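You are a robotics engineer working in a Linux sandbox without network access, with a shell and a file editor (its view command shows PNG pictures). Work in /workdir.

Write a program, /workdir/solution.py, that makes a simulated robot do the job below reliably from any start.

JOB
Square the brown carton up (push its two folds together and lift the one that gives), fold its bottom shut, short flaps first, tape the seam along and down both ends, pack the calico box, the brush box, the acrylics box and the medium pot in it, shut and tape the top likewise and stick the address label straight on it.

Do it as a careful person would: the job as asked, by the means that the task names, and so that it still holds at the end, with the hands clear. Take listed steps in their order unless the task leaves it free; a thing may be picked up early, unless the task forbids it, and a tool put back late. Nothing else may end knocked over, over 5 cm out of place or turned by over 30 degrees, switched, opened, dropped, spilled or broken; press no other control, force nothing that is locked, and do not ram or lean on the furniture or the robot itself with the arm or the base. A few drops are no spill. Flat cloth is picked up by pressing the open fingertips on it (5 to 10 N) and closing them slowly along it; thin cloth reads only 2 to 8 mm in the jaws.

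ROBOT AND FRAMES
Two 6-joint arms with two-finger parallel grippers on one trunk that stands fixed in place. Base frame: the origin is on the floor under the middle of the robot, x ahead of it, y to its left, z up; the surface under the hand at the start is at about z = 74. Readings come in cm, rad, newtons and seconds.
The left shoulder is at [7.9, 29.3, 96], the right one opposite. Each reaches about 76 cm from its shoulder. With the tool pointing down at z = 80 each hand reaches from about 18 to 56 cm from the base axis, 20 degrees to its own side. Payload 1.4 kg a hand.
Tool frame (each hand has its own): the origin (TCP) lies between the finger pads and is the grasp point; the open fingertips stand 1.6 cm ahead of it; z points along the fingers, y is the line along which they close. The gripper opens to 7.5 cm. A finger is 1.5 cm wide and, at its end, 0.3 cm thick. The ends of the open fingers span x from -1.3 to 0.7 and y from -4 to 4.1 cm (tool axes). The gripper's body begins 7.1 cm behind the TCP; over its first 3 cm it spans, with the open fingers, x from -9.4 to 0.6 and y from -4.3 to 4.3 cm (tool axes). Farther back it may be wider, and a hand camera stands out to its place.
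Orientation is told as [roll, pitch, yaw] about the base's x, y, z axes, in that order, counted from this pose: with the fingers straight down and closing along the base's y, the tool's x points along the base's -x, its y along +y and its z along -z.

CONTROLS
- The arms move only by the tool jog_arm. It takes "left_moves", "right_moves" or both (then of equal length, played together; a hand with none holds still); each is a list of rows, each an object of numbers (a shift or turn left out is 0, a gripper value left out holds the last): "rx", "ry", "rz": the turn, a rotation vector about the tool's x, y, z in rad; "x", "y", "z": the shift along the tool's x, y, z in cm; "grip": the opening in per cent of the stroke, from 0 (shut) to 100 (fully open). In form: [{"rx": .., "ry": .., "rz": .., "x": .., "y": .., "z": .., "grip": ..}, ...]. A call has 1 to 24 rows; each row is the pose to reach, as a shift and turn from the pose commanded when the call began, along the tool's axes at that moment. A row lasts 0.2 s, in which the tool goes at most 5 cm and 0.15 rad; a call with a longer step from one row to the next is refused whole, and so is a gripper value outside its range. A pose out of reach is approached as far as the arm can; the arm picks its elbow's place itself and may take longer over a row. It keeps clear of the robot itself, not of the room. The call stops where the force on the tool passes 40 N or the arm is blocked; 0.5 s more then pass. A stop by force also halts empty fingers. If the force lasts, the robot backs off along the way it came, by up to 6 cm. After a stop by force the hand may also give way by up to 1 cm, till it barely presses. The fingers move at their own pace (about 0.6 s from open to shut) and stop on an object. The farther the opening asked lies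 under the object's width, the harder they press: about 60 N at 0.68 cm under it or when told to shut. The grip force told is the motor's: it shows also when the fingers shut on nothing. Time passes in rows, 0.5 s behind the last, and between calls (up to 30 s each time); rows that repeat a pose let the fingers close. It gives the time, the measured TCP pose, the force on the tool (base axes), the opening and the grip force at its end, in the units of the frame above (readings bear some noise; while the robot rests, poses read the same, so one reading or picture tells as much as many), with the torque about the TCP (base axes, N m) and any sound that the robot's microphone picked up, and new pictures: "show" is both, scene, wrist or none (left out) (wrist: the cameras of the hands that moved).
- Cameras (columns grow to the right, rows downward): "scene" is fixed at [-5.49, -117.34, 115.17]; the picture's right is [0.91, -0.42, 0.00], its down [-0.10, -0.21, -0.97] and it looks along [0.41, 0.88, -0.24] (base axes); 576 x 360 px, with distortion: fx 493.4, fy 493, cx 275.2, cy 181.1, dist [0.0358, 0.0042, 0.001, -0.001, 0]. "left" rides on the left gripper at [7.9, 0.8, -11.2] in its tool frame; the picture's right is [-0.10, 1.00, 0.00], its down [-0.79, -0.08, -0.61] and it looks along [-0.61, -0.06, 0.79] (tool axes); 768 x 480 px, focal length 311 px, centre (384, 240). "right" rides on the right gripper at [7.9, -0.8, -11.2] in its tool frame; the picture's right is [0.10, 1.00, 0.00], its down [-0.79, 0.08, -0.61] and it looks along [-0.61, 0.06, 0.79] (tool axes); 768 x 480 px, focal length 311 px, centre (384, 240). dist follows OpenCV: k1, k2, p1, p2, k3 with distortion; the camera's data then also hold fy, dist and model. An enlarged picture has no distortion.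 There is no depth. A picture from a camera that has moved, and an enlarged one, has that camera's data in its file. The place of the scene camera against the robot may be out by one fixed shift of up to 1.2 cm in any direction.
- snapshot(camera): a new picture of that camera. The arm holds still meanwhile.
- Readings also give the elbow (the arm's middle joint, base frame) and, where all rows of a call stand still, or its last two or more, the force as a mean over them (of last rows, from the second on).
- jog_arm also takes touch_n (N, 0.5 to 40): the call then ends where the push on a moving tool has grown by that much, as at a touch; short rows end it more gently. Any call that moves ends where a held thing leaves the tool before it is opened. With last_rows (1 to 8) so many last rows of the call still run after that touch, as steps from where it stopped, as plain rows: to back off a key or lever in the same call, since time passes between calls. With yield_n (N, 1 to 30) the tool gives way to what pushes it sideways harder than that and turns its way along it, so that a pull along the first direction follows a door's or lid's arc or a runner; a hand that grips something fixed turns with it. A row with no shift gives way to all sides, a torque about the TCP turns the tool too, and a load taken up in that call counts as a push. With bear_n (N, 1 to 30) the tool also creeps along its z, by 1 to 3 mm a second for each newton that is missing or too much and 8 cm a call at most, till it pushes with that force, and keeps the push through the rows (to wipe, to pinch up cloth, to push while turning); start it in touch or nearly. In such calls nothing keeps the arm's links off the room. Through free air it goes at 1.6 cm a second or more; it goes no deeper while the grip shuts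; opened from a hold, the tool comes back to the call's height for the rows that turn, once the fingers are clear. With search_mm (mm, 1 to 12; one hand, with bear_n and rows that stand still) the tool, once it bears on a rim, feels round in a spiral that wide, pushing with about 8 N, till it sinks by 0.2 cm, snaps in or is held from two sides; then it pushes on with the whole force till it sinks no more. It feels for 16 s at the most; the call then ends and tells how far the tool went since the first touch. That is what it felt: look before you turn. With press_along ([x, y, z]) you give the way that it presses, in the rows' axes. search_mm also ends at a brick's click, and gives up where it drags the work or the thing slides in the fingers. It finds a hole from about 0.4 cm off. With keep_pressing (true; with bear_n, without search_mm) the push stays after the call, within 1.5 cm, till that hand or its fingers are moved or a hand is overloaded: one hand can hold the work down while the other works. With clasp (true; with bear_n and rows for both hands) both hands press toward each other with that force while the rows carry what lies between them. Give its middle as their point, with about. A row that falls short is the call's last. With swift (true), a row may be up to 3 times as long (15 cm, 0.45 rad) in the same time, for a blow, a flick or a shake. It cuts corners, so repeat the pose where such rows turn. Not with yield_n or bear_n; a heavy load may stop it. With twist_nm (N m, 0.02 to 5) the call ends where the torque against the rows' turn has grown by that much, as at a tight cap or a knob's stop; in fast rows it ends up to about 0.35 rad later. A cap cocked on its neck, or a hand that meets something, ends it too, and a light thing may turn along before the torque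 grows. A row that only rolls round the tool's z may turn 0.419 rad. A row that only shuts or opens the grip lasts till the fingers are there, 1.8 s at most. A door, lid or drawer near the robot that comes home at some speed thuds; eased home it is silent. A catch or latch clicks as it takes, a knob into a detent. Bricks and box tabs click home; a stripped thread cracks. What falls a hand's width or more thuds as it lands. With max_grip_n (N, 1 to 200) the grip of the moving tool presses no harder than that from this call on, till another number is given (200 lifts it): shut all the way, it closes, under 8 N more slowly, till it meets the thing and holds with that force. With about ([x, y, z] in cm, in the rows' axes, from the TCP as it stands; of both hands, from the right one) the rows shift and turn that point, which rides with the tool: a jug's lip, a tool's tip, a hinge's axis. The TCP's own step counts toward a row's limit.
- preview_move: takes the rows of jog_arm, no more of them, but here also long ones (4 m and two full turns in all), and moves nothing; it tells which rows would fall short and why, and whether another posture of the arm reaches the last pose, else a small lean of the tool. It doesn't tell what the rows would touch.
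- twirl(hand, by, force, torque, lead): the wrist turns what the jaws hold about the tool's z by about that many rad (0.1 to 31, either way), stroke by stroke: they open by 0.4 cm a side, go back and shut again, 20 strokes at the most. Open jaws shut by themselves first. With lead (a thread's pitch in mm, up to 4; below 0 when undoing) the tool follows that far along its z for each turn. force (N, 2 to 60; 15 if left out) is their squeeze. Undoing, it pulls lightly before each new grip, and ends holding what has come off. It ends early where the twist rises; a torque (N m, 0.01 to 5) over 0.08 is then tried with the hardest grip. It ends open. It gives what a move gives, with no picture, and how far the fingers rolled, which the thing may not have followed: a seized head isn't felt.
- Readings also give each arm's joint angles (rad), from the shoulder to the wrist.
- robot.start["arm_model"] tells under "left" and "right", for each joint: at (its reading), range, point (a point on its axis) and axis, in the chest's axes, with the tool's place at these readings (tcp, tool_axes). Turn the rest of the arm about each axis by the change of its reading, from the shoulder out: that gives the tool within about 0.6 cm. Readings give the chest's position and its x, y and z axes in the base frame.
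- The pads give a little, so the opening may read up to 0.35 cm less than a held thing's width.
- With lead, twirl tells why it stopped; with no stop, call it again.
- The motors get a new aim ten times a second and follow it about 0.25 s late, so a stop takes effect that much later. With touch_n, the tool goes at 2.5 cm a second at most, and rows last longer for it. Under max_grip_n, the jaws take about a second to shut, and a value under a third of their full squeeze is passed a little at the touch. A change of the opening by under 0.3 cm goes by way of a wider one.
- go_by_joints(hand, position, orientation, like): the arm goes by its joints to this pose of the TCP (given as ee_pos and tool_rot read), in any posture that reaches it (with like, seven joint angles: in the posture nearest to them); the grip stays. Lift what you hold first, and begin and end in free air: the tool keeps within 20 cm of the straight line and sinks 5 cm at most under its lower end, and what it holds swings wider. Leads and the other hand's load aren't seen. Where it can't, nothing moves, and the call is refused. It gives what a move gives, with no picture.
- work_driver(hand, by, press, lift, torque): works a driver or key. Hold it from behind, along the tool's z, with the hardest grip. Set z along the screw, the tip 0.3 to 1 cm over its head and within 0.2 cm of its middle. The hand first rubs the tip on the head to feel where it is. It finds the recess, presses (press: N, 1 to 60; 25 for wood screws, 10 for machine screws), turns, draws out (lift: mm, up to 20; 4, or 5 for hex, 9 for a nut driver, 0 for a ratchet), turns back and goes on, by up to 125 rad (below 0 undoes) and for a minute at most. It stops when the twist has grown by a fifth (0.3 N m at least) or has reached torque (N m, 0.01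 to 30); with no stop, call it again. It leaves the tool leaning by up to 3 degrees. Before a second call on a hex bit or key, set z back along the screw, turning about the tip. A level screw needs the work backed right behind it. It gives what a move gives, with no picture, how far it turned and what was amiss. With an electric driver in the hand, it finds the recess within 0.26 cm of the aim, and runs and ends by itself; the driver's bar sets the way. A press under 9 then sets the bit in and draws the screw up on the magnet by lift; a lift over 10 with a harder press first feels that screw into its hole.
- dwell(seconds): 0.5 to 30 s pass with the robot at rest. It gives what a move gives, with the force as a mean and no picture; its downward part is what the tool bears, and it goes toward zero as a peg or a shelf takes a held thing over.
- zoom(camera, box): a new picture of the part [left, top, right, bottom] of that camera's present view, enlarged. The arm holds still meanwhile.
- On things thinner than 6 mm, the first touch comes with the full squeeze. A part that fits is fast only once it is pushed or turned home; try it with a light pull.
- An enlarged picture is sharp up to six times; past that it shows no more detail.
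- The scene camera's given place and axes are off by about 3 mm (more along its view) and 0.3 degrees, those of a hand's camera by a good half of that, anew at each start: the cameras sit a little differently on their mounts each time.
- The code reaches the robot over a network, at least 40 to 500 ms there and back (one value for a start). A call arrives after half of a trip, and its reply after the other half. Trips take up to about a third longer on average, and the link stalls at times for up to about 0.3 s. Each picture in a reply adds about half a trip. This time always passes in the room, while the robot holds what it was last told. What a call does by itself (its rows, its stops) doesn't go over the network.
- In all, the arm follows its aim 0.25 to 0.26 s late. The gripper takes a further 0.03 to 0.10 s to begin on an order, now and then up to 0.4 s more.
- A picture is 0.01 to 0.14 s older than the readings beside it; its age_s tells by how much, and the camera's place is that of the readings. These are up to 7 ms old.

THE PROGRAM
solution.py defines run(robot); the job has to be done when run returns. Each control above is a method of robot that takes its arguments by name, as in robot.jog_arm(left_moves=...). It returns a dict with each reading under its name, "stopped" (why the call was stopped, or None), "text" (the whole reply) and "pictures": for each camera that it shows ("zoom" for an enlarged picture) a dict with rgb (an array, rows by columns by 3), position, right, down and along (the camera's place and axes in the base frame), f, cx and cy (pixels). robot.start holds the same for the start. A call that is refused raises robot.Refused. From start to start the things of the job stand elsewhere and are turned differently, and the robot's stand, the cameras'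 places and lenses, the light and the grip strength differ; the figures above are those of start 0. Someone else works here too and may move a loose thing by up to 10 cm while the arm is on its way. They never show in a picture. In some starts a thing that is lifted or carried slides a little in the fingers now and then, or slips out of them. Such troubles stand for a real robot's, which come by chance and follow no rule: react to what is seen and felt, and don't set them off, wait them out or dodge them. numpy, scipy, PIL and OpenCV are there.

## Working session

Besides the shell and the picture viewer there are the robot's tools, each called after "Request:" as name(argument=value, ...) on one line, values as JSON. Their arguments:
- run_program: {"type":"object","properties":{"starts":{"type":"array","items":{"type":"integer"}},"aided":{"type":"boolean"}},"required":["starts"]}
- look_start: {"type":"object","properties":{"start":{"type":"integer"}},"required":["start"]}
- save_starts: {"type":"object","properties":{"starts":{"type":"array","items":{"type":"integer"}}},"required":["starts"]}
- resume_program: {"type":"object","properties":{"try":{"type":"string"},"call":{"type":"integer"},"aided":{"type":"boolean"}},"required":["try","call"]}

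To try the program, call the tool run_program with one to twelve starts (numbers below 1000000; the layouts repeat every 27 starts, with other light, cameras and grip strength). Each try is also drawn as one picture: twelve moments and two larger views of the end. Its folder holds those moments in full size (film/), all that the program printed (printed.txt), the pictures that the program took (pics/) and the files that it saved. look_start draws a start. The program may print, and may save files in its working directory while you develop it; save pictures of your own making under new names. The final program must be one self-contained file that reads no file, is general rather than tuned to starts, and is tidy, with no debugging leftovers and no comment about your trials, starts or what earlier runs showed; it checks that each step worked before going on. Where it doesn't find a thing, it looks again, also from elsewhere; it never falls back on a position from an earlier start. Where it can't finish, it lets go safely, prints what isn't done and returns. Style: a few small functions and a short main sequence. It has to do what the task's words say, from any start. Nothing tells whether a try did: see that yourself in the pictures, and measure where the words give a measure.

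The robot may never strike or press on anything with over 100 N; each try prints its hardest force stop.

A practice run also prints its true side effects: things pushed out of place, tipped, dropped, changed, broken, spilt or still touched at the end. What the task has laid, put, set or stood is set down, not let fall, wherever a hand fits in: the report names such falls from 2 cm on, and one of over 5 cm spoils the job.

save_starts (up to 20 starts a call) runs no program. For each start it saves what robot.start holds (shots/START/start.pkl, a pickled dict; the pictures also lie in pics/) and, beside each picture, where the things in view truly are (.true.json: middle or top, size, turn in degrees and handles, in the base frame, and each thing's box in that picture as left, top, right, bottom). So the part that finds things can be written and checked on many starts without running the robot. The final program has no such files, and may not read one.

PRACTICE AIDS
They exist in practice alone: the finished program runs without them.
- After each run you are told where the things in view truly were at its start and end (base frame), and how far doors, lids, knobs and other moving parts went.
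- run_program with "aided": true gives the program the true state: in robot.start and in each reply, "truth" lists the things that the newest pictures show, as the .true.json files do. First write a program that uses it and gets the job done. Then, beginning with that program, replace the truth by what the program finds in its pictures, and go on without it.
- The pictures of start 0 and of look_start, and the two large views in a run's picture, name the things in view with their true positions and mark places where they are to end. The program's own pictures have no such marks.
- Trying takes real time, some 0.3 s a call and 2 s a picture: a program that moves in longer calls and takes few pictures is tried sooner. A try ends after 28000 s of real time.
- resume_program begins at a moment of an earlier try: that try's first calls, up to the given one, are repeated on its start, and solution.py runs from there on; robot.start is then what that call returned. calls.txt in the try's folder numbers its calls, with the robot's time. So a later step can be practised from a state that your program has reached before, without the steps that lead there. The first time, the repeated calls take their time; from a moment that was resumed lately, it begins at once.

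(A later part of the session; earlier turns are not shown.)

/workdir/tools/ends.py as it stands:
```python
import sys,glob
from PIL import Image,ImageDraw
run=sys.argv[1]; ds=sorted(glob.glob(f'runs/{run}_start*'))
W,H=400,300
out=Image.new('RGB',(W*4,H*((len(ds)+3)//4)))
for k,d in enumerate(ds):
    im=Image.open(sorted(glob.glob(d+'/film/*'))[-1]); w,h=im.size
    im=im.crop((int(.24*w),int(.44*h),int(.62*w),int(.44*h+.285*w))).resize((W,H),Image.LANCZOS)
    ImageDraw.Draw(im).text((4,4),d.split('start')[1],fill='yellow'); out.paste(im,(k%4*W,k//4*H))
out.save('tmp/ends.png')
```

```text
truly, at the start (base frame, cm): brown carton middle [48.3, -6.8, 74.2], turned -78.0 degrees; calico box middle [36.6, 11.3, 75.8], turned 3.0 degrees; brown carton inside top [44.2, -7.7, 81.8], turned -78.0 degrees; brush box middle [36.8, 19.6, 75.0], turned 37.0 degrees; acrylics box middle [28.2, 30.4, 75.7], turned 1.0 degrees; medium pot middle [50.7, 33.6, 75.9], turned -124.0 degrees; address label middle [57.5, 22.1, 81.5], turned -77.0 degrees; brown carton left bottom flap middle [39.5, -5.1, 74.8], turned to 0.0 degrees (shut 90.0, open 0.0); brown carton front bottom flap middle [39.9, -8.6, 74.2], turned to 0.0 degrees (shut 90.0, open 0.0); brown carton left wall middle [47.6, -3.4, 74.8], turned to 2.0 degrees (shut 90.0, open 0.0); brown carton back bottom flap middle [43.0, -23.3, 75.1], turned to 0.0 degrees (shut 90.0, open 0.0); brown carton right bottom flap middle [44.1, -26.6, 74.4], turned to -0.0 degrees (shut 90.0, open 0.0); brown carton back wall middle [51.4, -21.5, 75.1], turned to 178.0 degrees (shut 90.0, open 0.0); brown carton left top flap middle [55.6, -1.7, 74.8], turned to 0.0 degrees (shut 90.0, open 0.0); brown carton front top flap middle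 [56.8, -5.0, 74.2], turned to 0.0 degrees (shut 90.0, open 0.0); brown carton right wall middle [52.1, -24.9, 74.4], turned to 2.0 degrees (shut 90.0, open 0.0)
truly, at the end (base frame, cm): brown carton middle [51.6, -12.2, 79.0], turned -44.0 degrees; acrylics box middle [48.1, -15.6, 76.4], turned -46.0 degrees; address label middle [57.5, 22.1, 81.5], turned -77.0 degrees; brown carton back top flap middle [40.6, -23.0, 87.6], turned to -0.1 degrees (shut 90.0, open 0.0); brown carton back wall middle [40.7, -23.0, 79.0], turned to 88.8 degrees (shut 90.0, open 0.0); brown carton right top flap middle [54.1, -25.4, 87.2], turned to -0.0 degrees (shut 90.0, open 0.0); brown carton left top flap middle [38.1, -9.8, 87.2], turned to 0.0 degrees (shut 90.0, open 0.0); used round brush middle [20.5, 64.4, 84.1], turned -45.0 degrees; used flat brush middle [21.5, 64.7, 84.6], turned -45.0 degrees; used filbert brush middle [21.7, 65.9, 83.6], turned -45.0 degrees; brown carton right wall middle [54.1, -25.4, 79.0], turned to 91.2 degrees (shut 90.0, open 0.0); brown carton front top flap middle [51.6, -12.2, 87.6], turned to -0.6 degrees (shut 90.0, open 0.0); brown carton left wall middle [38.1, -9.8, 79.0], turned to 91.2 degrees (shut 90.0, open 0.0); brown brush pot middle [19.8, 66.5, 80.2], turned -45.0 degrees
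truly, parts that move: brown carton left bottom flap turns from 90 (shut) to 0 (open) degrees: 0 at the start, 0 to 108.9 on the way, 89.7 at the end; brown carton front bottom flap turns from 90 (shut) to 0 (open) degrees: 0 at the start, 0 to 90.3 on the way, 90 at the end; brown carton left wall turns from 90 (shut) to 0 (open) degrees: 2 at the start, 2 to 135 on the way, 91.2 at the end; brown carton back bottom flap turns from 90 (shut) to 0 (open) degrees: 0 at the start, -1.3 to 90.3 on the way, 90 at the end; brown carton right bottom flap turns from 90 (shut) to 0 (open) degrees: -0 at the start, -0 to 116.6 on the way, 89.7 at the end; brown carton back wall turns from 90 (shut) to 0 (open) degrees: 178 at the start, 45 to 178 on the way, 88.8 at the end; brown carton left top flap turns from 90 (shut) to 0 (open) degrees: 0 at the start, 0 to 0 on the way, 0 at the end; brown carton front top flap turns from 90 (shut) to 0 (open) degrees: 0 at the start, -0.6 to 7 on the way, -0.6 at the end
Mishap: the tape does not cover the seam and both ends.
Mishap: the medium pot is not in the fingers.
Mishap: the medium pot is not to be found.
Mishap: the medium pot is not to be found.
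Mishap: the medium pot is not to be found.
Mishap: the medium pot is not to be found.
Mishap: the medium pot is not to be found.
Mishap: the medium pot is not to be found.
Mishap: the medium pot is not to be found.
Not done: pack the goods, fold and tape its top, stick the label on.

start 259: the program ran to its end; ended at 2140 s after 839 calls; force stops 1, the hardest at 40 N; side effects: none; picture: runs/131_start259/film.png
truly, at the start (base frame, cm): brown carton middle [47.9, -12.1, 74.2], turned -74.0 degrees; calico box middle [39.8, 4.5, 75.8], turned 20.0 degrees; brown carton inside top [43.8, -13.2, 81.8], turned -74.0 degrees; brush box middle [38.9, 25.7, 75.0], turned -47.0 degrees; acrylics box middle [34.2, 15.8, 75.7], turned 18.0 degrees; medium pot middle [27.4, 26.7, 75.9], turned 160.0 degrees; address label middle [53.3, 22.9, 81.5], turned -71.0 degrees; brown carton left bottom flap middle [39.0, -11.0, 74.8], turned to 0.0 degrees (shut 90.0, open 0.0); brown carton front bottom flap middle [39.6, -14.4, 74.2], turned to 0.0 degrees (shut 90.0, open 0.0); brown carton left wall middle [46.9, -8.7, 74.8], turned to 2.0 degrees (shut 90.0, open 0.0); label feeder middle [56.9, 24.1, 77.7], turned -71.0 degrees; brown carton back bottom flap middle [43.7, -28.8, 75.1], turned to 0.0 degrees (shut 90.0, open 0.0); brown carton left top flap middle [54.8, -6.4, 74.8], turned to 0.0 degrees (shut 90.0, open 0.0); brown carton front top flap middle [56.2, -9.7, 74.2], turned to 0.0 degrees (shut 90.0, open 0.0); brown carton right bottom flap middle [45.1, -32.1, 74.4], turned to -0.0 degrees (shut 90.0, open 0.0); brown carton back wall middle [52.0, -26.5, 75.1], turned to 178.0 degrees (shut 90.0, open 0.0)
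truly, at the end (base frame, cm): brown carton middle [53.8, -10.8, 79.0], turned -37.0 degrees; address label middle [50.6, -12.9, 84.0], turned -126.0 degrees; used round brush middle [20.6, 57.3, 84.1], turned -45.0 degrees; used flat brush middle [21.6, 57.6, 84.6], turned -45.0 degrees; used filbert brush middle [21.7, 58.8, 83.6], turned -45.0 degrees; brown carton back top flap middle [46.9, -20.0, 83.8], turned to 89.9 degrees (shut 90.0, open 0.0); brown carton back wall middle [44.6, -23.1, 79.0], turned to 90.1 degrees (shut 90.0, open 0.0); brown brush pot middle [19.8, 59.4, 80.2], turned -45.0 degrees; brown carton left top flap middle [43.3, -12.5, 83.4], turned to 89.7 degrees (shut 90.0, open 0.0); brown carton right top flap middle [55.1, -21.3, 83.4], turned to 89.7 degrees (shut 90.0, open 0.0); brown carton left wall middle [40.2, -10.2, 79.0], turned to 89.9 degrees (shut 90.0, open 0.0); brown carton front top flap middle [51.5, -13.8, 83.8], turned to 89.9 degrees (shut 90.0, open 0.0); brown carton back bottom flap middle [46.9, -20.0, 74.2], turned to 90.0 degrees (shut 90.0, open 0.0)
truly, parts that move: brown carton left bottom flap turns from 90 (shut) to 0 (open) degrees: 0 at the start, 0 to 112.3 on the way, 89.7 at the end; brown carton front bottom flap turns from 90 (shut) to 0 (open) degrees: 0 at the start, 0 to 90.3 on the way, 90 at the end; brown carton left wall turns from 90 (shut) to 0 (open) degrees: 2 at the start, 2 to 135 on the way, 89.9 at the end; brown carton back bottom flap turns from 90 (shut) to 0 (open) degrees: 0 at the start, 0 to 90.3 on the way, 90 at the end; brown carton left top flap turns from 90 (shut) to 0 (open) degrees: 0 at the start, -1.5 to 112.8 on the way, 89.7 at the end; brown carton front top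 flap turns from 90 (shut) to 0 (open) degrees: 0 at the start, -0.2 to 90 on the way, 89.9 at the end; brown carton right bottom flap turns from 90 (shut) to 0 (open) degrees: -0 at the start, -0 to 113.8 on the way, 89.7 at the end; brown carton back wall turns from 90 (shut) to 0 (open) degrees: 178 at the start, 45 to 178 on the way, 90.1 at the end
Mishap: the right flap does not stay over the short ones.
Mishap: the tape does not cover the seam and both ends.
Mishap: the tape does not cover the seam and both ends.
Mishap: the tape does not cover the seam and both ends.
Mishap: the tape gun does not come down.
The carton is packed, taped and labelled.

start 260: the program ran to its end; ended at 1349 s after 547 calls; force stops 1, the hardest at 40 N; side effects: none; picture: runs/131_start260/film.png
truly, at the start (base frame, cm): brown carton middle [54.6, -19.2, 74.2], turned -100.0 degrees; calico box middle [44.2, -0.8, 75.8], turned 20.0 degrees; brown carton inside top [50.4, -18.5, 81.8], turned -100.0 degrees; brush box middle [47.8, 18.0, 75.0], turned -136.0 degrees; acrylics box middle [33.1, 17.6, 75.7], turned 159.0 degrees; medium pot middle [43.1, 28.3, 75.9], turned -4.0 degrees; address label middle [55.4, 9.8, 81.5], turned -60.0 degrees; used round brush middle [24.1, 53.8, 84.1], turned -45.0 degrees; used flat brush middle [25.1, 54.1, 84.6], turned -45.0 degrees; used filbert brush middle [25.2, 55.3, 83.6], turned -45.0 degrees; brown brush pot middle [23.3, 55.9, 80.2], turned -45.0 degrees; brown carton left bottom flap middle [47.1, -14.3, 74.8], turned to 0.0 degrees (shut 90.0, open 0.0); brown carton front bottom flap middle [46.1, -17.7, 74.2], turned to 0.0 degrees (shut 90.0, open 0.0); brown carton back bottom flap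 middle [43.4, -32.5, 75.1], turned to 0.0 degrees (shut 90.0, open 0.0); brown carton right bottom flap middle [43.1, -36.0, 74.4], turned to -0.0 degrees (shut 90.0, open 0.0); brown carton left wall middle [55.2, -15.8, 74.8], turned to 2.0 degrees (shut 90.0, open 0.0)
truly, at the end (base frame, cm): brown carton middle [53.5, -9.1, 79.0], turned -40.0 degrees; address label middle [49.9, -10.9, 84.0], turned -131.0 degrees; used round brush middle [24.1, 53.8, 84.1], turned -45.0 degrees; used flat brush middle [25.1, 54.1, 84.6], turned -45.0 degrees; brown carton back top flap middle [45.8, -17.8, 83.8], turned to 89.9 degrees (shut 90.0, open 0.0); brown carton back wall middle [43.4, -20.7, 79.0], turned to 89.1 degrees (shut 90.0, open 0.0); brown brush pot middle [23.3, 55.9, 80.2], turned -45.0 degrees; brown carton right top flap middle [54.1, -19.6, 83.4], turned to 89.7 degrees (shut 90.0, open 0.0); brown carton left top flap middle [42.7, -10.2, 83.4], turned to 89.7 degrees (shut 90.0, open 0.0); brown carton back bottom flap middle [45.8, -17.8, 74.2], turned to 90.0 degrees (shut 90.0, open 0.0); brown carton front top flap middle [51.0, -12.0, 83.8], turned to 90.0 degrees (shut 90.0, open 0.0); brown carton right wall middle [57.0, -22.1, 79.0], turned to 90.9 degrees (shut 90.0, open 0.0); brown carton left wall middle [39.9, -7.7, 79.0], turned to 90.9 degrees (shut 90.0, open 0.0)
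truly, parts that move: brown carton left bottom flap turns from 90 (shut) to 0 (open) degrees: 0 at the start, 0 to 112.9 on the way, 89.7 at the end; brown carton front bottom flap turns from 90 (shut) to 0 (open) degrees: 0 at the start, 0 to 90.3 on the way, 90 at the end; brown carton back bottom flap turns from 90 (shut) to 0 (open) degrees: 0 at the start, -1.3 to 90.2 on the way, 90 at the end; brown carton right bottom flap turns from 90 (shut) to 0 (open) degrees: -0 at the start, -0 to 113.8 on the way, 89.7 at the end; brown carton left wall turns from 90 (shut) to 0 (open) degrees: 2 at the start, 2 to 135 on the way, 90.9 at the end; brown carton back wall turns from 90 (shut) to 0 (open) degrees: 178 at the start, 45 to 178 on the way, 89.1 at the end; brown carton left top flap turns from 90 (shut) to 0 (open) degrees: 0 at the start, -0.8 to 109.4 on the way, 89.7 at the end; brown carton front top flap turns from 90 (shut) to 0 (open) degrees: 0 at the start, -1.4 to 90.1 on the way, 90 at the end
The carton is packed, taped and labelled.
```

```bash
cd /workdir && python3 tools/ends.py 131 && ls runs/131_start258/pics | tail -80 | head -50 | tr '\n' ' '; grep -n "" runs/131_start258/calls.txt | tail -3; cat src/i_pack.py | sed -n 1,140p
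```

```text
617_left.json 617_left.png 622_right.json 622_right.png 624_left.json 624_left.png 626_right.json 626_right.png 628_left.json 628_left.png 630_right.json 630_right.png 632_right.json 632_right.png 635_left.json 635_left.png 637_right.json 637_right.png 639_left.json 639_left.png 641_right.json 641_right.png 643_right.json 643_right.png 645_left.json 645_left.png 650_right.json 650_right.png 652_left.json 652_left.png 654_right.json 654_right.png 656_left.json 656_left.png 658_right.json 658_right.png 660_right.json 660_right.png 662_left.json 662_left.png 664_right.json 664_right.png 667_left.json 667_left.png 669_right.json 669_right.png 671_right.json 671_right.png 673_left.json 673_left.png 663:663 1691.4 s jog_arm
664:664 1691.7 s snapshot
665:665 1696.7 s jog_arm


# ---------------------------------------------------------------- packing and labelling

BERTHS = (-3.6, 1.0, -9), (-3.8, 4.45, -12), (3.2, 0.95, 11), (3.2, 4.15, 9)   # side, height and the hand's tilt


def packing_style(bench, thing, T, y):
    """How the right hand can grasp a thing at a pose so that it hangs level and both fit into the carton, or None."""
    length, _, height = thing.size
    styles = {(bearing, along, lean, side): abs(lean + 3) / 20 + abs(along) / 8
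              for bearing, along, lean, side in thing.styles()
              if -20 <= lean <= 10 and side * y >= 0 and abs(along) < 1.5 * height
              and abs(0.19 * lean + along) < 2 - length / 35 * (along != 0)}
    return next((style for cost, _, style in bench.holds(thing, T, [bench.rig.right], styles) if cost < 2.7), None)


def lower_in(bench, lean, y, z, tilt):
    """Set the held thing down in the carton, so far from its middle and so high."""
    rig, carton, arm, thing = bench.rig, bench.carton, bench.rig.right, bench.rig.right.load

    def inside(y, z):
        return carton.pose @ shift(0, y, z) @ thing.grasp(0, -0.19 * lean, lean, tilt)
    rig.swing(right=inside(y / 2, 20), over=20)
    require(close(carton.pose, bench.locate(carton), 3, 8), 'the carton is no longer where it was'); print('inhand',thing.name[:3],lean,inhand(thing))
    rig.move(right=inside(y / 2, 18.5), speed=6)
    rig.settle('right', tries=1)
    rig.move(right=[inside(y / 2, 7), inside(y, 6.3), inside(y, z - 0.2)], speed=9); say('in','r')
    require(arm.pose[2, 3] < inside(y, 9.4 - thing.size[2])[2, 3], f'the {thing.name} does not go in')
    bench.lowered, thing.values[:2] = thing, arm.pose[:2, 3]
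    let_go(rig, arm, 1)
    rig.move(right=[inside(y / 2, 10), inside(y / 2, 18)]); say('out'); shot('out',cams='r')


def by_carton(bench, thing):
    """Whether a thing was last known in or over the carton."""
    return bench.carton.distance([thing.pose[:3, 3]]) < 0


def fell_in(bench, thing):
    """Whether a thing that was last known over the open carton is nowhere on the table, and its colour shows inside."""
    with contextlib.suppress(Unfinished):
        bench.locate(thing)
    if not by_carton(bench, thing):
        return False
    view = bench.look_at(bench.rig.right, bench.carton.mouth[:3, 3], 26); keep('inside',view)
    return chart([view], thing.colours, bench.carton.pose @ shift(-10, -6.5, 4), (20, 13), 2)[0].sum() > 20


def bring_near(bench, thing, y):
    """Lay a thing where the right hand can take it; other goods make way if they have to."""
    wish = np.r_[apply(on_table(*bench.stand), [-20, 7, 0])[:2], 30]
    others = [other for other in bench.others(thing) if other in bench.goods]
    others.sort(key=lambda other: -np.linalg.norm(other.values[:2] - wish[:2]))
    while not carry(bench, thing, (
            place for place in bench.places(thing, wish, range(-180, 180, 20), bench.others(thing), 2, reach=12)
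            if all(packing_style(bench, thing, shift(d, d) @ on_table(*place), y) for d in (0.6, -0.6)))):
        require(others, f'the {thing.name} cannot be brought near')
        set_aside(bench, others.pop(), [relay(bench)])


def pack(bench, thing, berth):
    """Put a thing in the carton with the right hand."""
    if not packing_style(bench, thing, bench.locate(thing), berth[0]):
        bring_near(bench, thing, berth[0])
    style = packing_style(bench, thing, thing.pose, berth[0]); print('style',thing.name[:3],style and _v(style),thing.values)
    require(style, f'the {thing.name} is out of reach')
    take(bench, thing, bench.rig.right, thing.grasp(*style))
    lower_in(bench, style[2], *berth)
    bench.locate(bench.carton)
    require(by_carton(bench, thing), f'the {thing.name} is not in the carton')
    bench.things.remove(thing)


def pack_goods(bench):
    """Pack the goods in two stacks: the brush box on the calico box, the pot on the acrylics box."""
    for thing in bench.goods[::-1]:
        if thing in bench.things and (thing is bench.lowered and by_carton(bench, thing) or fell_in(bench, thing)):
            bench.things.remove(thing)
    for thing, berth in zip(bench.goods, BERTHS):
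        if thing in bench.things:
            stand_carton(bench, UPRIGHT)
            pack(bench, thing, berth)


def peeling_way(bench):
    """The hand's way to the label's free end and off its feeder, as straight and as level as reach and room allow.

    Also gives the hand's pose in the frame of a label that it is about to lay down."""
    B = bench.label.pose @ shift(-3.6, 0, 7.45)
    for dip, bearing, side in sorted(lattice(range(15, 44, 4), range(-60, 1, 10), (90, -90)),
                                     key=lambda option: option @ [1, -0.5, -0.1]):
        grasp, laying = (hand_at(FREE, toward(bearing, d), toward(bearing + side, 0)) for d in (dip, max(33 + bearing / 1.8, 4)))
        way = [B @ shift(*step) @ grasp for step in (-4 * toward(bearing, 5), FREE, (-3, 0, 1), (-5, 0, 4), (-6, 0, 9))]
        if all(bench.rig.left.ik(T)[1] > 0.02 and bench.clearance(apply(T, hull(3)), bench.label) > 1.2 for T in way[:4]):
            return way, laying
    raise Unfinished('the label is out of reach')


def peel_label(bench):
    """Pinch the label's free end and draw it off its feeder; gives the hand's pose for laying it down."""
    rig = bench.rig
    bench.locate(bench.label, first=rig.left)
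    way, laying = peeling_way(bench)
    bench.visit(rig.left, way[0], 3)
    rig.settle('left')
    rig.move(way[1], speed=4, hold=2)
    rig.grip(10, left=0); say(f'pinch {rig.left.width} {_v(way[1][:3,2]@bench.label.pose[:3,:3],2)}','l'); shot('pinch',cams='l')
    require(rig.left.width < 0.25, 'the fingers do not shut on the label')
    rig.move(way[2:], speed=4); shot('peeled',cams='l')
    return laying


def lay_label(bench, laying):
    """Lay the label on the left long flap, far end first, and dab it down."""
    rig, K = bench.rig, bench.carton.mouth @ shift(-2, 4, 0.35)

    def held(x, z):
        return K @ shift(x, 0, z) @ laying

    def dab(x, z, press=0):
        return K @ hand_at([x, 0, z], toward(120, 50), -UP), -press * UP
    rig.swing(held(-1.4, 5.8), dab(8, 4)[0], over=K[2, 3] - TABLE + 8, grips=dict(right=0))
    rig.settle(*HANDS); shot('hover',K[:3,3],14,cams='r')
    rig.move([held(-1.6, 4.7), held(-2.5, 3), held(-2.9, 2), held(-3, 1)], speed=3); shot('low',K[:3,3],14)
    rig.move(right=[dab(3, 2), dab(3, 0.3), dab(3, 0.3, 6)], speed=6)
    rig.move(held(-3, 1.6), grips=dict(left=1.6), hold=2)
    rig.move([held(-3, 1.6) @ shift(z=-back) for back in (2.5, 7)], speed=4)
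    for x in (0, -3, 3):
        rig.move(right=[(rig.right.fk(rig.right.goal), FREE), shift(z=1.5) @ rig.right.fk(rig.right.goal),
                        dab(x, 1.8), dab(x, 0.3), dab(x, 0.3, 7)], speed=8, hold=2)
    rig.move(right=[dab(3, 0.3), dab(3, 4)])


def label_skew(bench):
    """By how many degrees the label lies askew on the carton's top; None if it is not there."""
    C, bearing = bench.locate(bench.carton), bench.carton.values[2]
    label = Thing('stuck label', ['white'], [block((-4.5, 4.5), (-3, 3), (10.25, 10.35))],
                  values=(*apply(C, [-1.5, 4, 0])[:2], bearing))
    found = label.find([bench.view], 5) and np.all(np.abs(inv(C) @ label.pose)[:2, 3] < (8, 6))
```

View /workdir/tmp/ends.png

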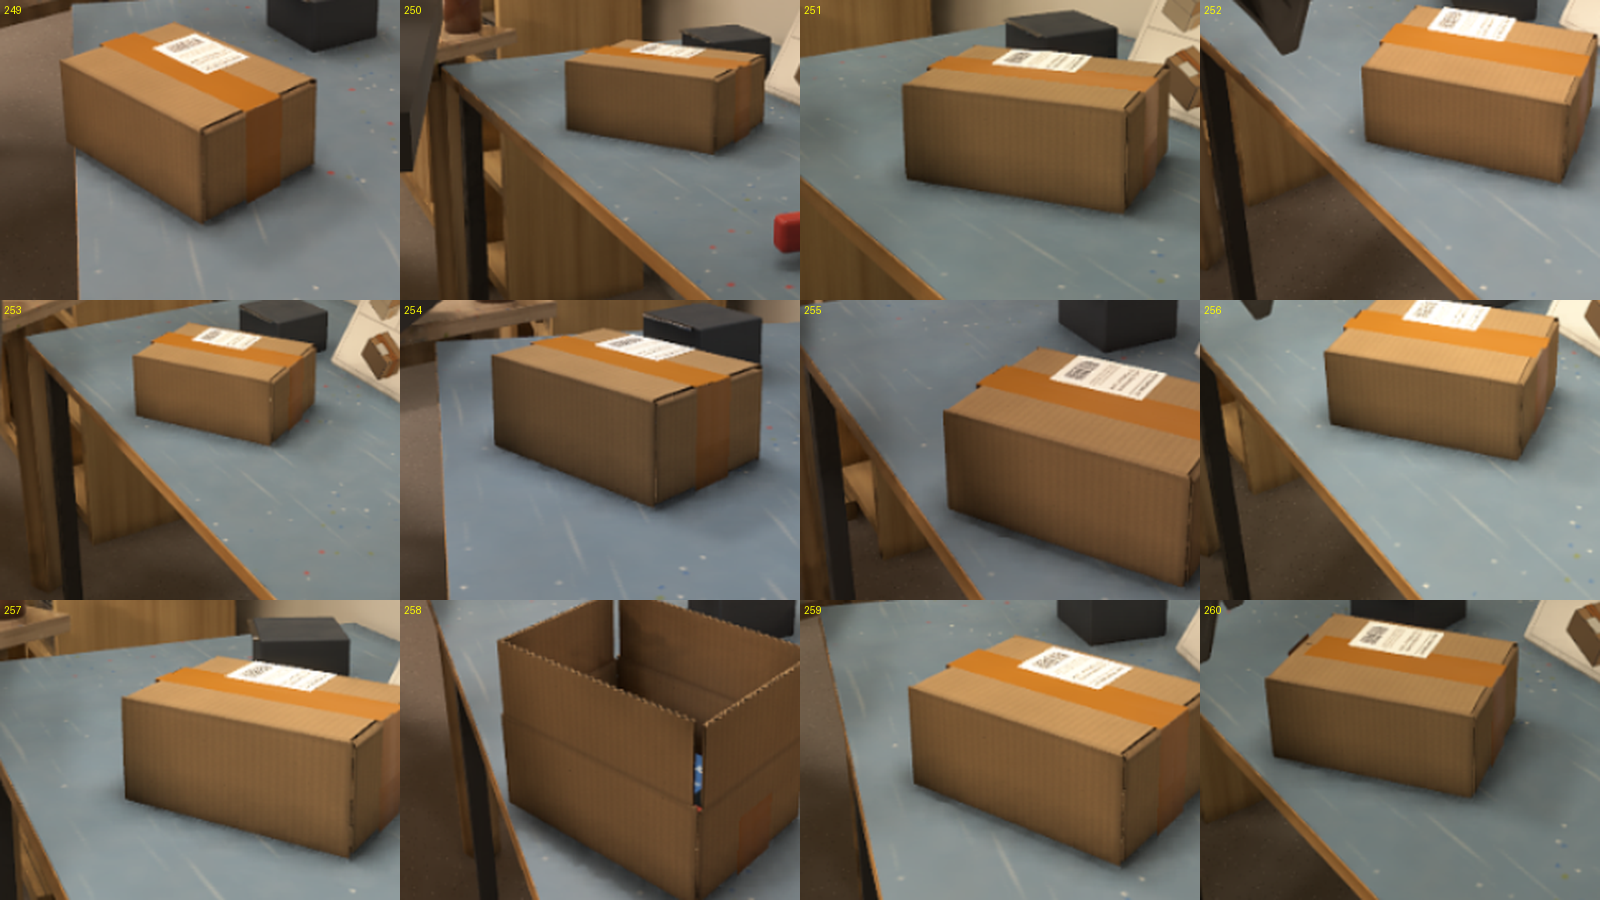

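View /workdir/runs/131_start258/film.png

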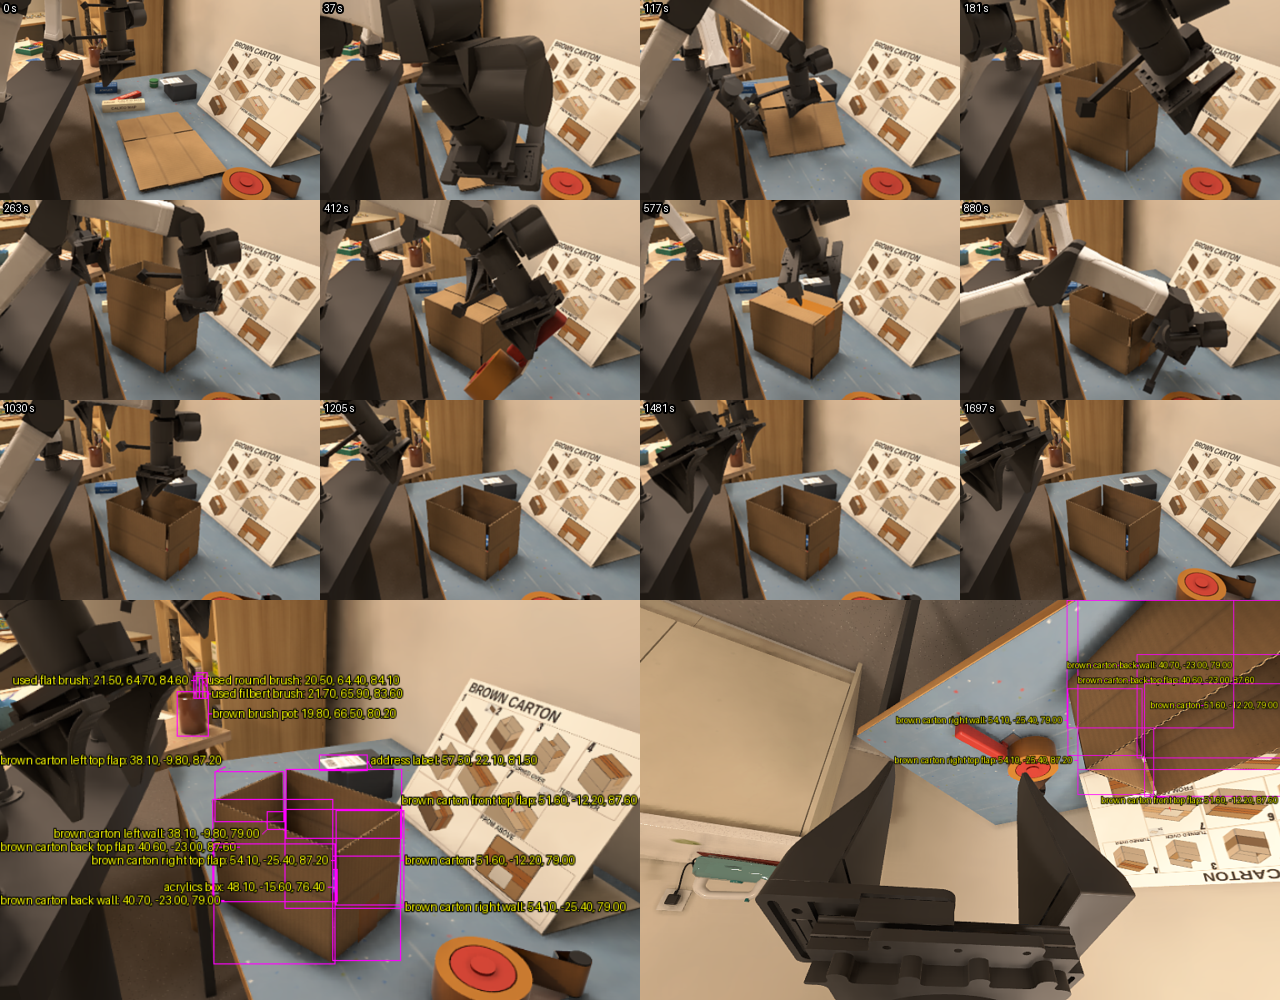

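```bash
cd /workdir && cat pm; cat tools/tapes.py | head -30; awk '$2>1000 && $2<1130' runs/131_start258/calls.txt | awk '{printf "%s:%s:%s ", $1,$2,substr($4,1,3)}'; ./pm 131:258 520 580 5 320; cp tmp/m.png tmp/m258.png; ls runs/131_start260/pics/*.png | tail -8
```

```text
#!/usr/bin/env python3
# ./pm RUN:START from to [cols] [width]: montage of pics
import sys,glob
from PIL import Image,ImageDraw
d='runs/'+sys.argv[1].replace(':','_start'); a,b=int(sys.argv[2]),int(sys.argv[3]); cols=int(sys.argv[4]) if sys.argv[4:] else 4; W=int(sys.argv[5]) if sys.argv[5:] else 400
fs=[f for f in sorted(glob.glob(d+'/pics/*.png')) if a<=int(f.split('/')[-1].split('_')[0])<=b]; H=W*480//768
out=Image.new('RGB',(W*cols,H*((len(fs)+cols-1)//cols)))
for k,f in enumerate(fs):
    im=Image.open(f).convert('RGB').resize((W,H),Image.LANCZOS); ImageDraw.Draw(im).text((4,4),f.split('/')[-1][:5],fill='cyan'); out.paste(im,(k%cols*W,k//cols*H))
out.save('tmp/m.png')
# tapes.py RUN:START:k ... : the pictures before/after the k-th taping
import sys,glob
from PIL import Image,ImageDraw
rows=[]
for a in sys.argv[1:]:
    r,s,k=a.split(':'); fs=sorted(glob.glob(f'runs/{r}_start{s}/pics/*.png'),key=lambda f:int(f.split('/')[-1].split('_')[0])); n=[int(f.split('/')[-1].split('_')[0]) for f in fs]
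    at=[i for i in range(1,len(n)) if n[i]-n[i-1]>27]; print(a,[(n[i-1],n[i]) for i in at]); i=at[int(k)]; rows.append((a,fs[i-1:i+3]))
W,H=400,250; out=Image.new('RGB',(4*W,H*len(rows)))
for j,(a,fs) in enumerate(rows):
    for k,f in enumerate(fs):
        im=Image.open(f).convert('RGB').crop((160,40,608,320)).resize((W,H),Image.LANCZOS); ImageDraw.Draw(im).text((4,4),a+' '+f.split('/')[-1][:6],fill='cyan'); out.paste(im,(k*W,j*H))
out.save('tmp/m.png')
373:1000.1:sna 374:1001.9:jog 375:1002.2:sna 376:1004.5:jog 377:1006.1:jog 378:1011.8:jog 379:1012.7:jog 380:1017.0:jog 381:1017.3:sna 382:1019.6:jog 383:1020.8:jog 384:1024.0:jog 385:1026.0:jog 386:1027.7:jog 387:1029.5:jog 388:1033.8:jog 389:1034.0:sna 390:1038.9:jog 391:1039.2:sna 392:1043.0:jog 393:1043.2:sna 394:1045.0:jog 395:1046.2:jog 396:1047.4:jog 397:1047.7:sna 398:1049.7:jog 399:1050.9:jog 400:1053.0:jog 401:1057.0:jog 402:1058.8:jog 403:1060.8:jog 404:1062.4:jog 405:1067.4:jog 406:1067.8:sna 407:1073.3:jog 408:1073.6:sna 409:1075.9:jog 410:1077.1:jog 411:1078.6:jog 412:1078.9:sna 413:1080.9:jog 414:1082.2:jog 415:1084.1:jog 416:1089.6:jog 417:1093.8:jog 418:1094.1:sna 419:1096.2:jog 420:1097.4:jog 421:1100.8:jog 422:1102.8:jog 423:1104.3:jog 424:1106.3:jog 425:1110.6:jog 426:1110.9:sna 427:1115.8:jog 428:1116.0:sna 429:1121.0:jog 430:1121.3:sna 431:1123.1:jog 432:1124.3:jog 433:1125.5:jog 434:1125.8:sna 435:1128.1:jog 436:1129.3:jog runs/131_start260/pics/556_right.png
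runs/131_start260/pics/559_left.png
runs/131_start260/pics/561_right.png
runs/131_start260/pics/563_left.png
runs/131_start260/pics/583_right.png
runs/131_start260/pics/585_right.png
runs/131_start260/pics/588_right.png
runs/131_start260/pics/602_right.png
```

View /workdir/tmp/m258.png

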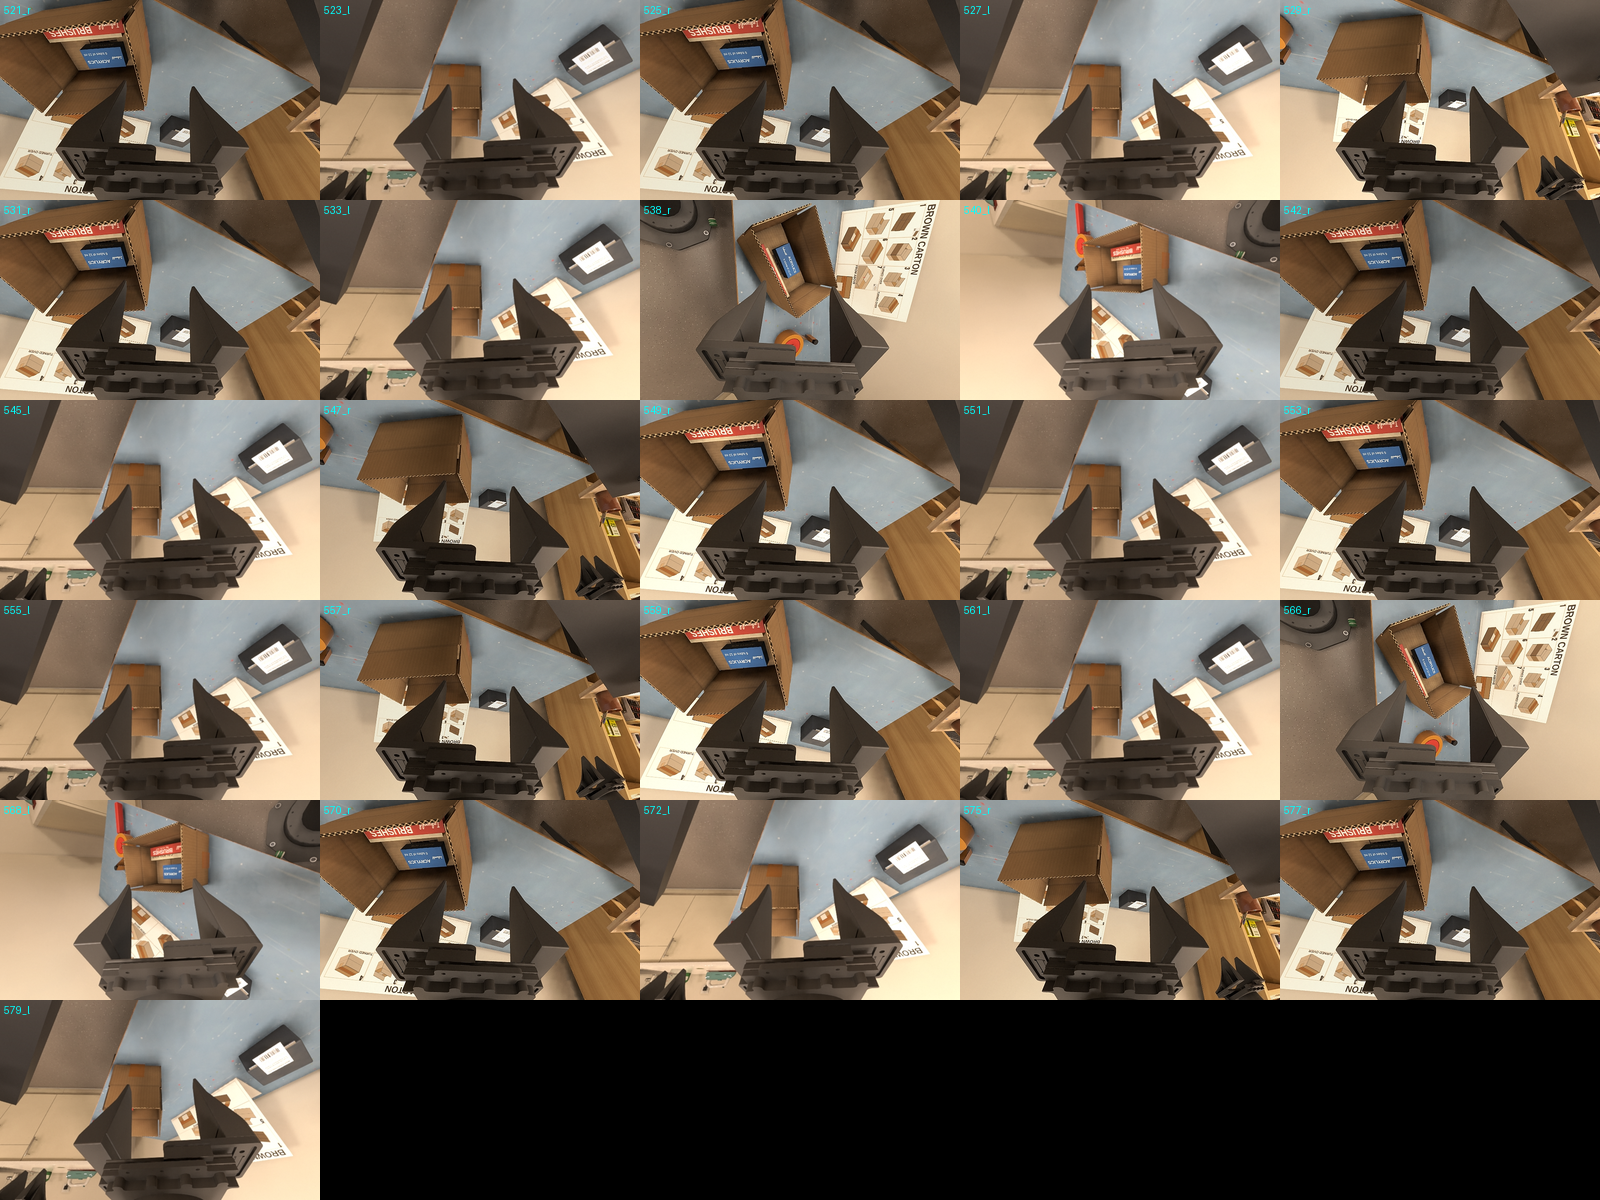

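```bash
cd /workdir && python3 tools/tapes.py 131:249:-1 131:250:-1 131:251:-1 131:252:-1 131:253:-1 131:254:-1; cp tmp/m.png tmp/ta.png; python3 tools/tapes.py 131:255:-1 131:256:-1 131:257:-1 131:259:-1 131:260:-1; cp tmp/m.png tmp/tb.png; grep -n "def tape_covers\|does not cover" -B32 -A3 src/h_close.py | sed -n 1,90p
```

```text
131:249:-1 [(244, 299), (557, 606)]
131:250:-1 [(193, 238), (286, 329), (600, 644)]
131:251:-1 [(172, 227), (566, 609), (741, 803), (849, 902)]
131:252:-1 [(224, 272), (330, 369), (600, 638), (675, 715)]
131:253:-1 [(214, 257), (519, 571)]
131:254:-1 [(232, 284), (524, 573)]
131:255:-1 [(180, 226), (507, 549)]
131:256:-1 [(196, 238), (513, 560)]
131:257:-1 [(215, 265), (336, 446), (477, 514), (689, 736)]
131:259:-1 [(196, 241), (300, 342), (400, 442), (499, 542), (777, 826)]
131:260:-1 [(204, 252), (506, 554)]
443-def taped(bench):
444-    """Look at the seam and at both ends; tells whether all marks on them are under tape."""
445-    rig, carton = bench.rig, bench.carton
446-    bench.locate(carton)
447-    K, above = carton.mouth, bench.view
448-    far, near = (bench.look_at(arm, apply(K, [x, 0, -3]), distance, 40, carton.values[2] + bearing)
449-                 for arm, x, distance, bearing in ((rig.right, 17, 28, 115), (rig.left, -11, 35, -8)))
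450-    seam = [max(tape_contrast(view, K, x) for view in (above, near, far)) for x in np.linspace(-9.8, 9.4, 12)]
451-    shaded = [tape_contrast(far, K, 11.35, z) for z in (-1.7, -3.2)]
452-    lit = [tape_contrast(near, K, -11.35, z) for z in (-1.7, -3.2, -4.7)]
453-    print('tape',_v(np.array(seam+shaded+lit)*100,0)); far.info = near.info = 'carton', carton.values.copy(), carton.stance, True; keep('end',far); keep('endl',near)
454-    covered = min(seam) > 0.33 and min(lit) > 0.15 and min(shaded) > 0.05 or G.get('dry')
455-    if not covered:
456-        carton.find([above, far, near], 2, carton.forms())   # the low views show how far the flaps have sprung open
457-    return covered
458-
459-
460-def close_carton(bench, stance):
461-    """Stand the carton with an open end up, fold that shut and tape it."""
462-    creased = bench.carton.creased == stance
463-    if creased and taped(bench):
464-        return
465-    stand_carton(bench, stance)
466-    ready_gun(bench)
467-    bench.locate(bench.carton)
468-    stand_carton(bench, stance); checkpoint(f'stand{stance}')
469-    if not creased:
470-        fold_flaps(bench)
471-    bar_long_flaps(bench); checkpoint(f'fold{stance}')
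472-    take_gun(bench)
473-    run_tape(bench)
474-    put_down(bench, bench.rig.right, bench.gun.values)
475:    require(taped(bench), 'the tape does not cover the seam and both ends')
```

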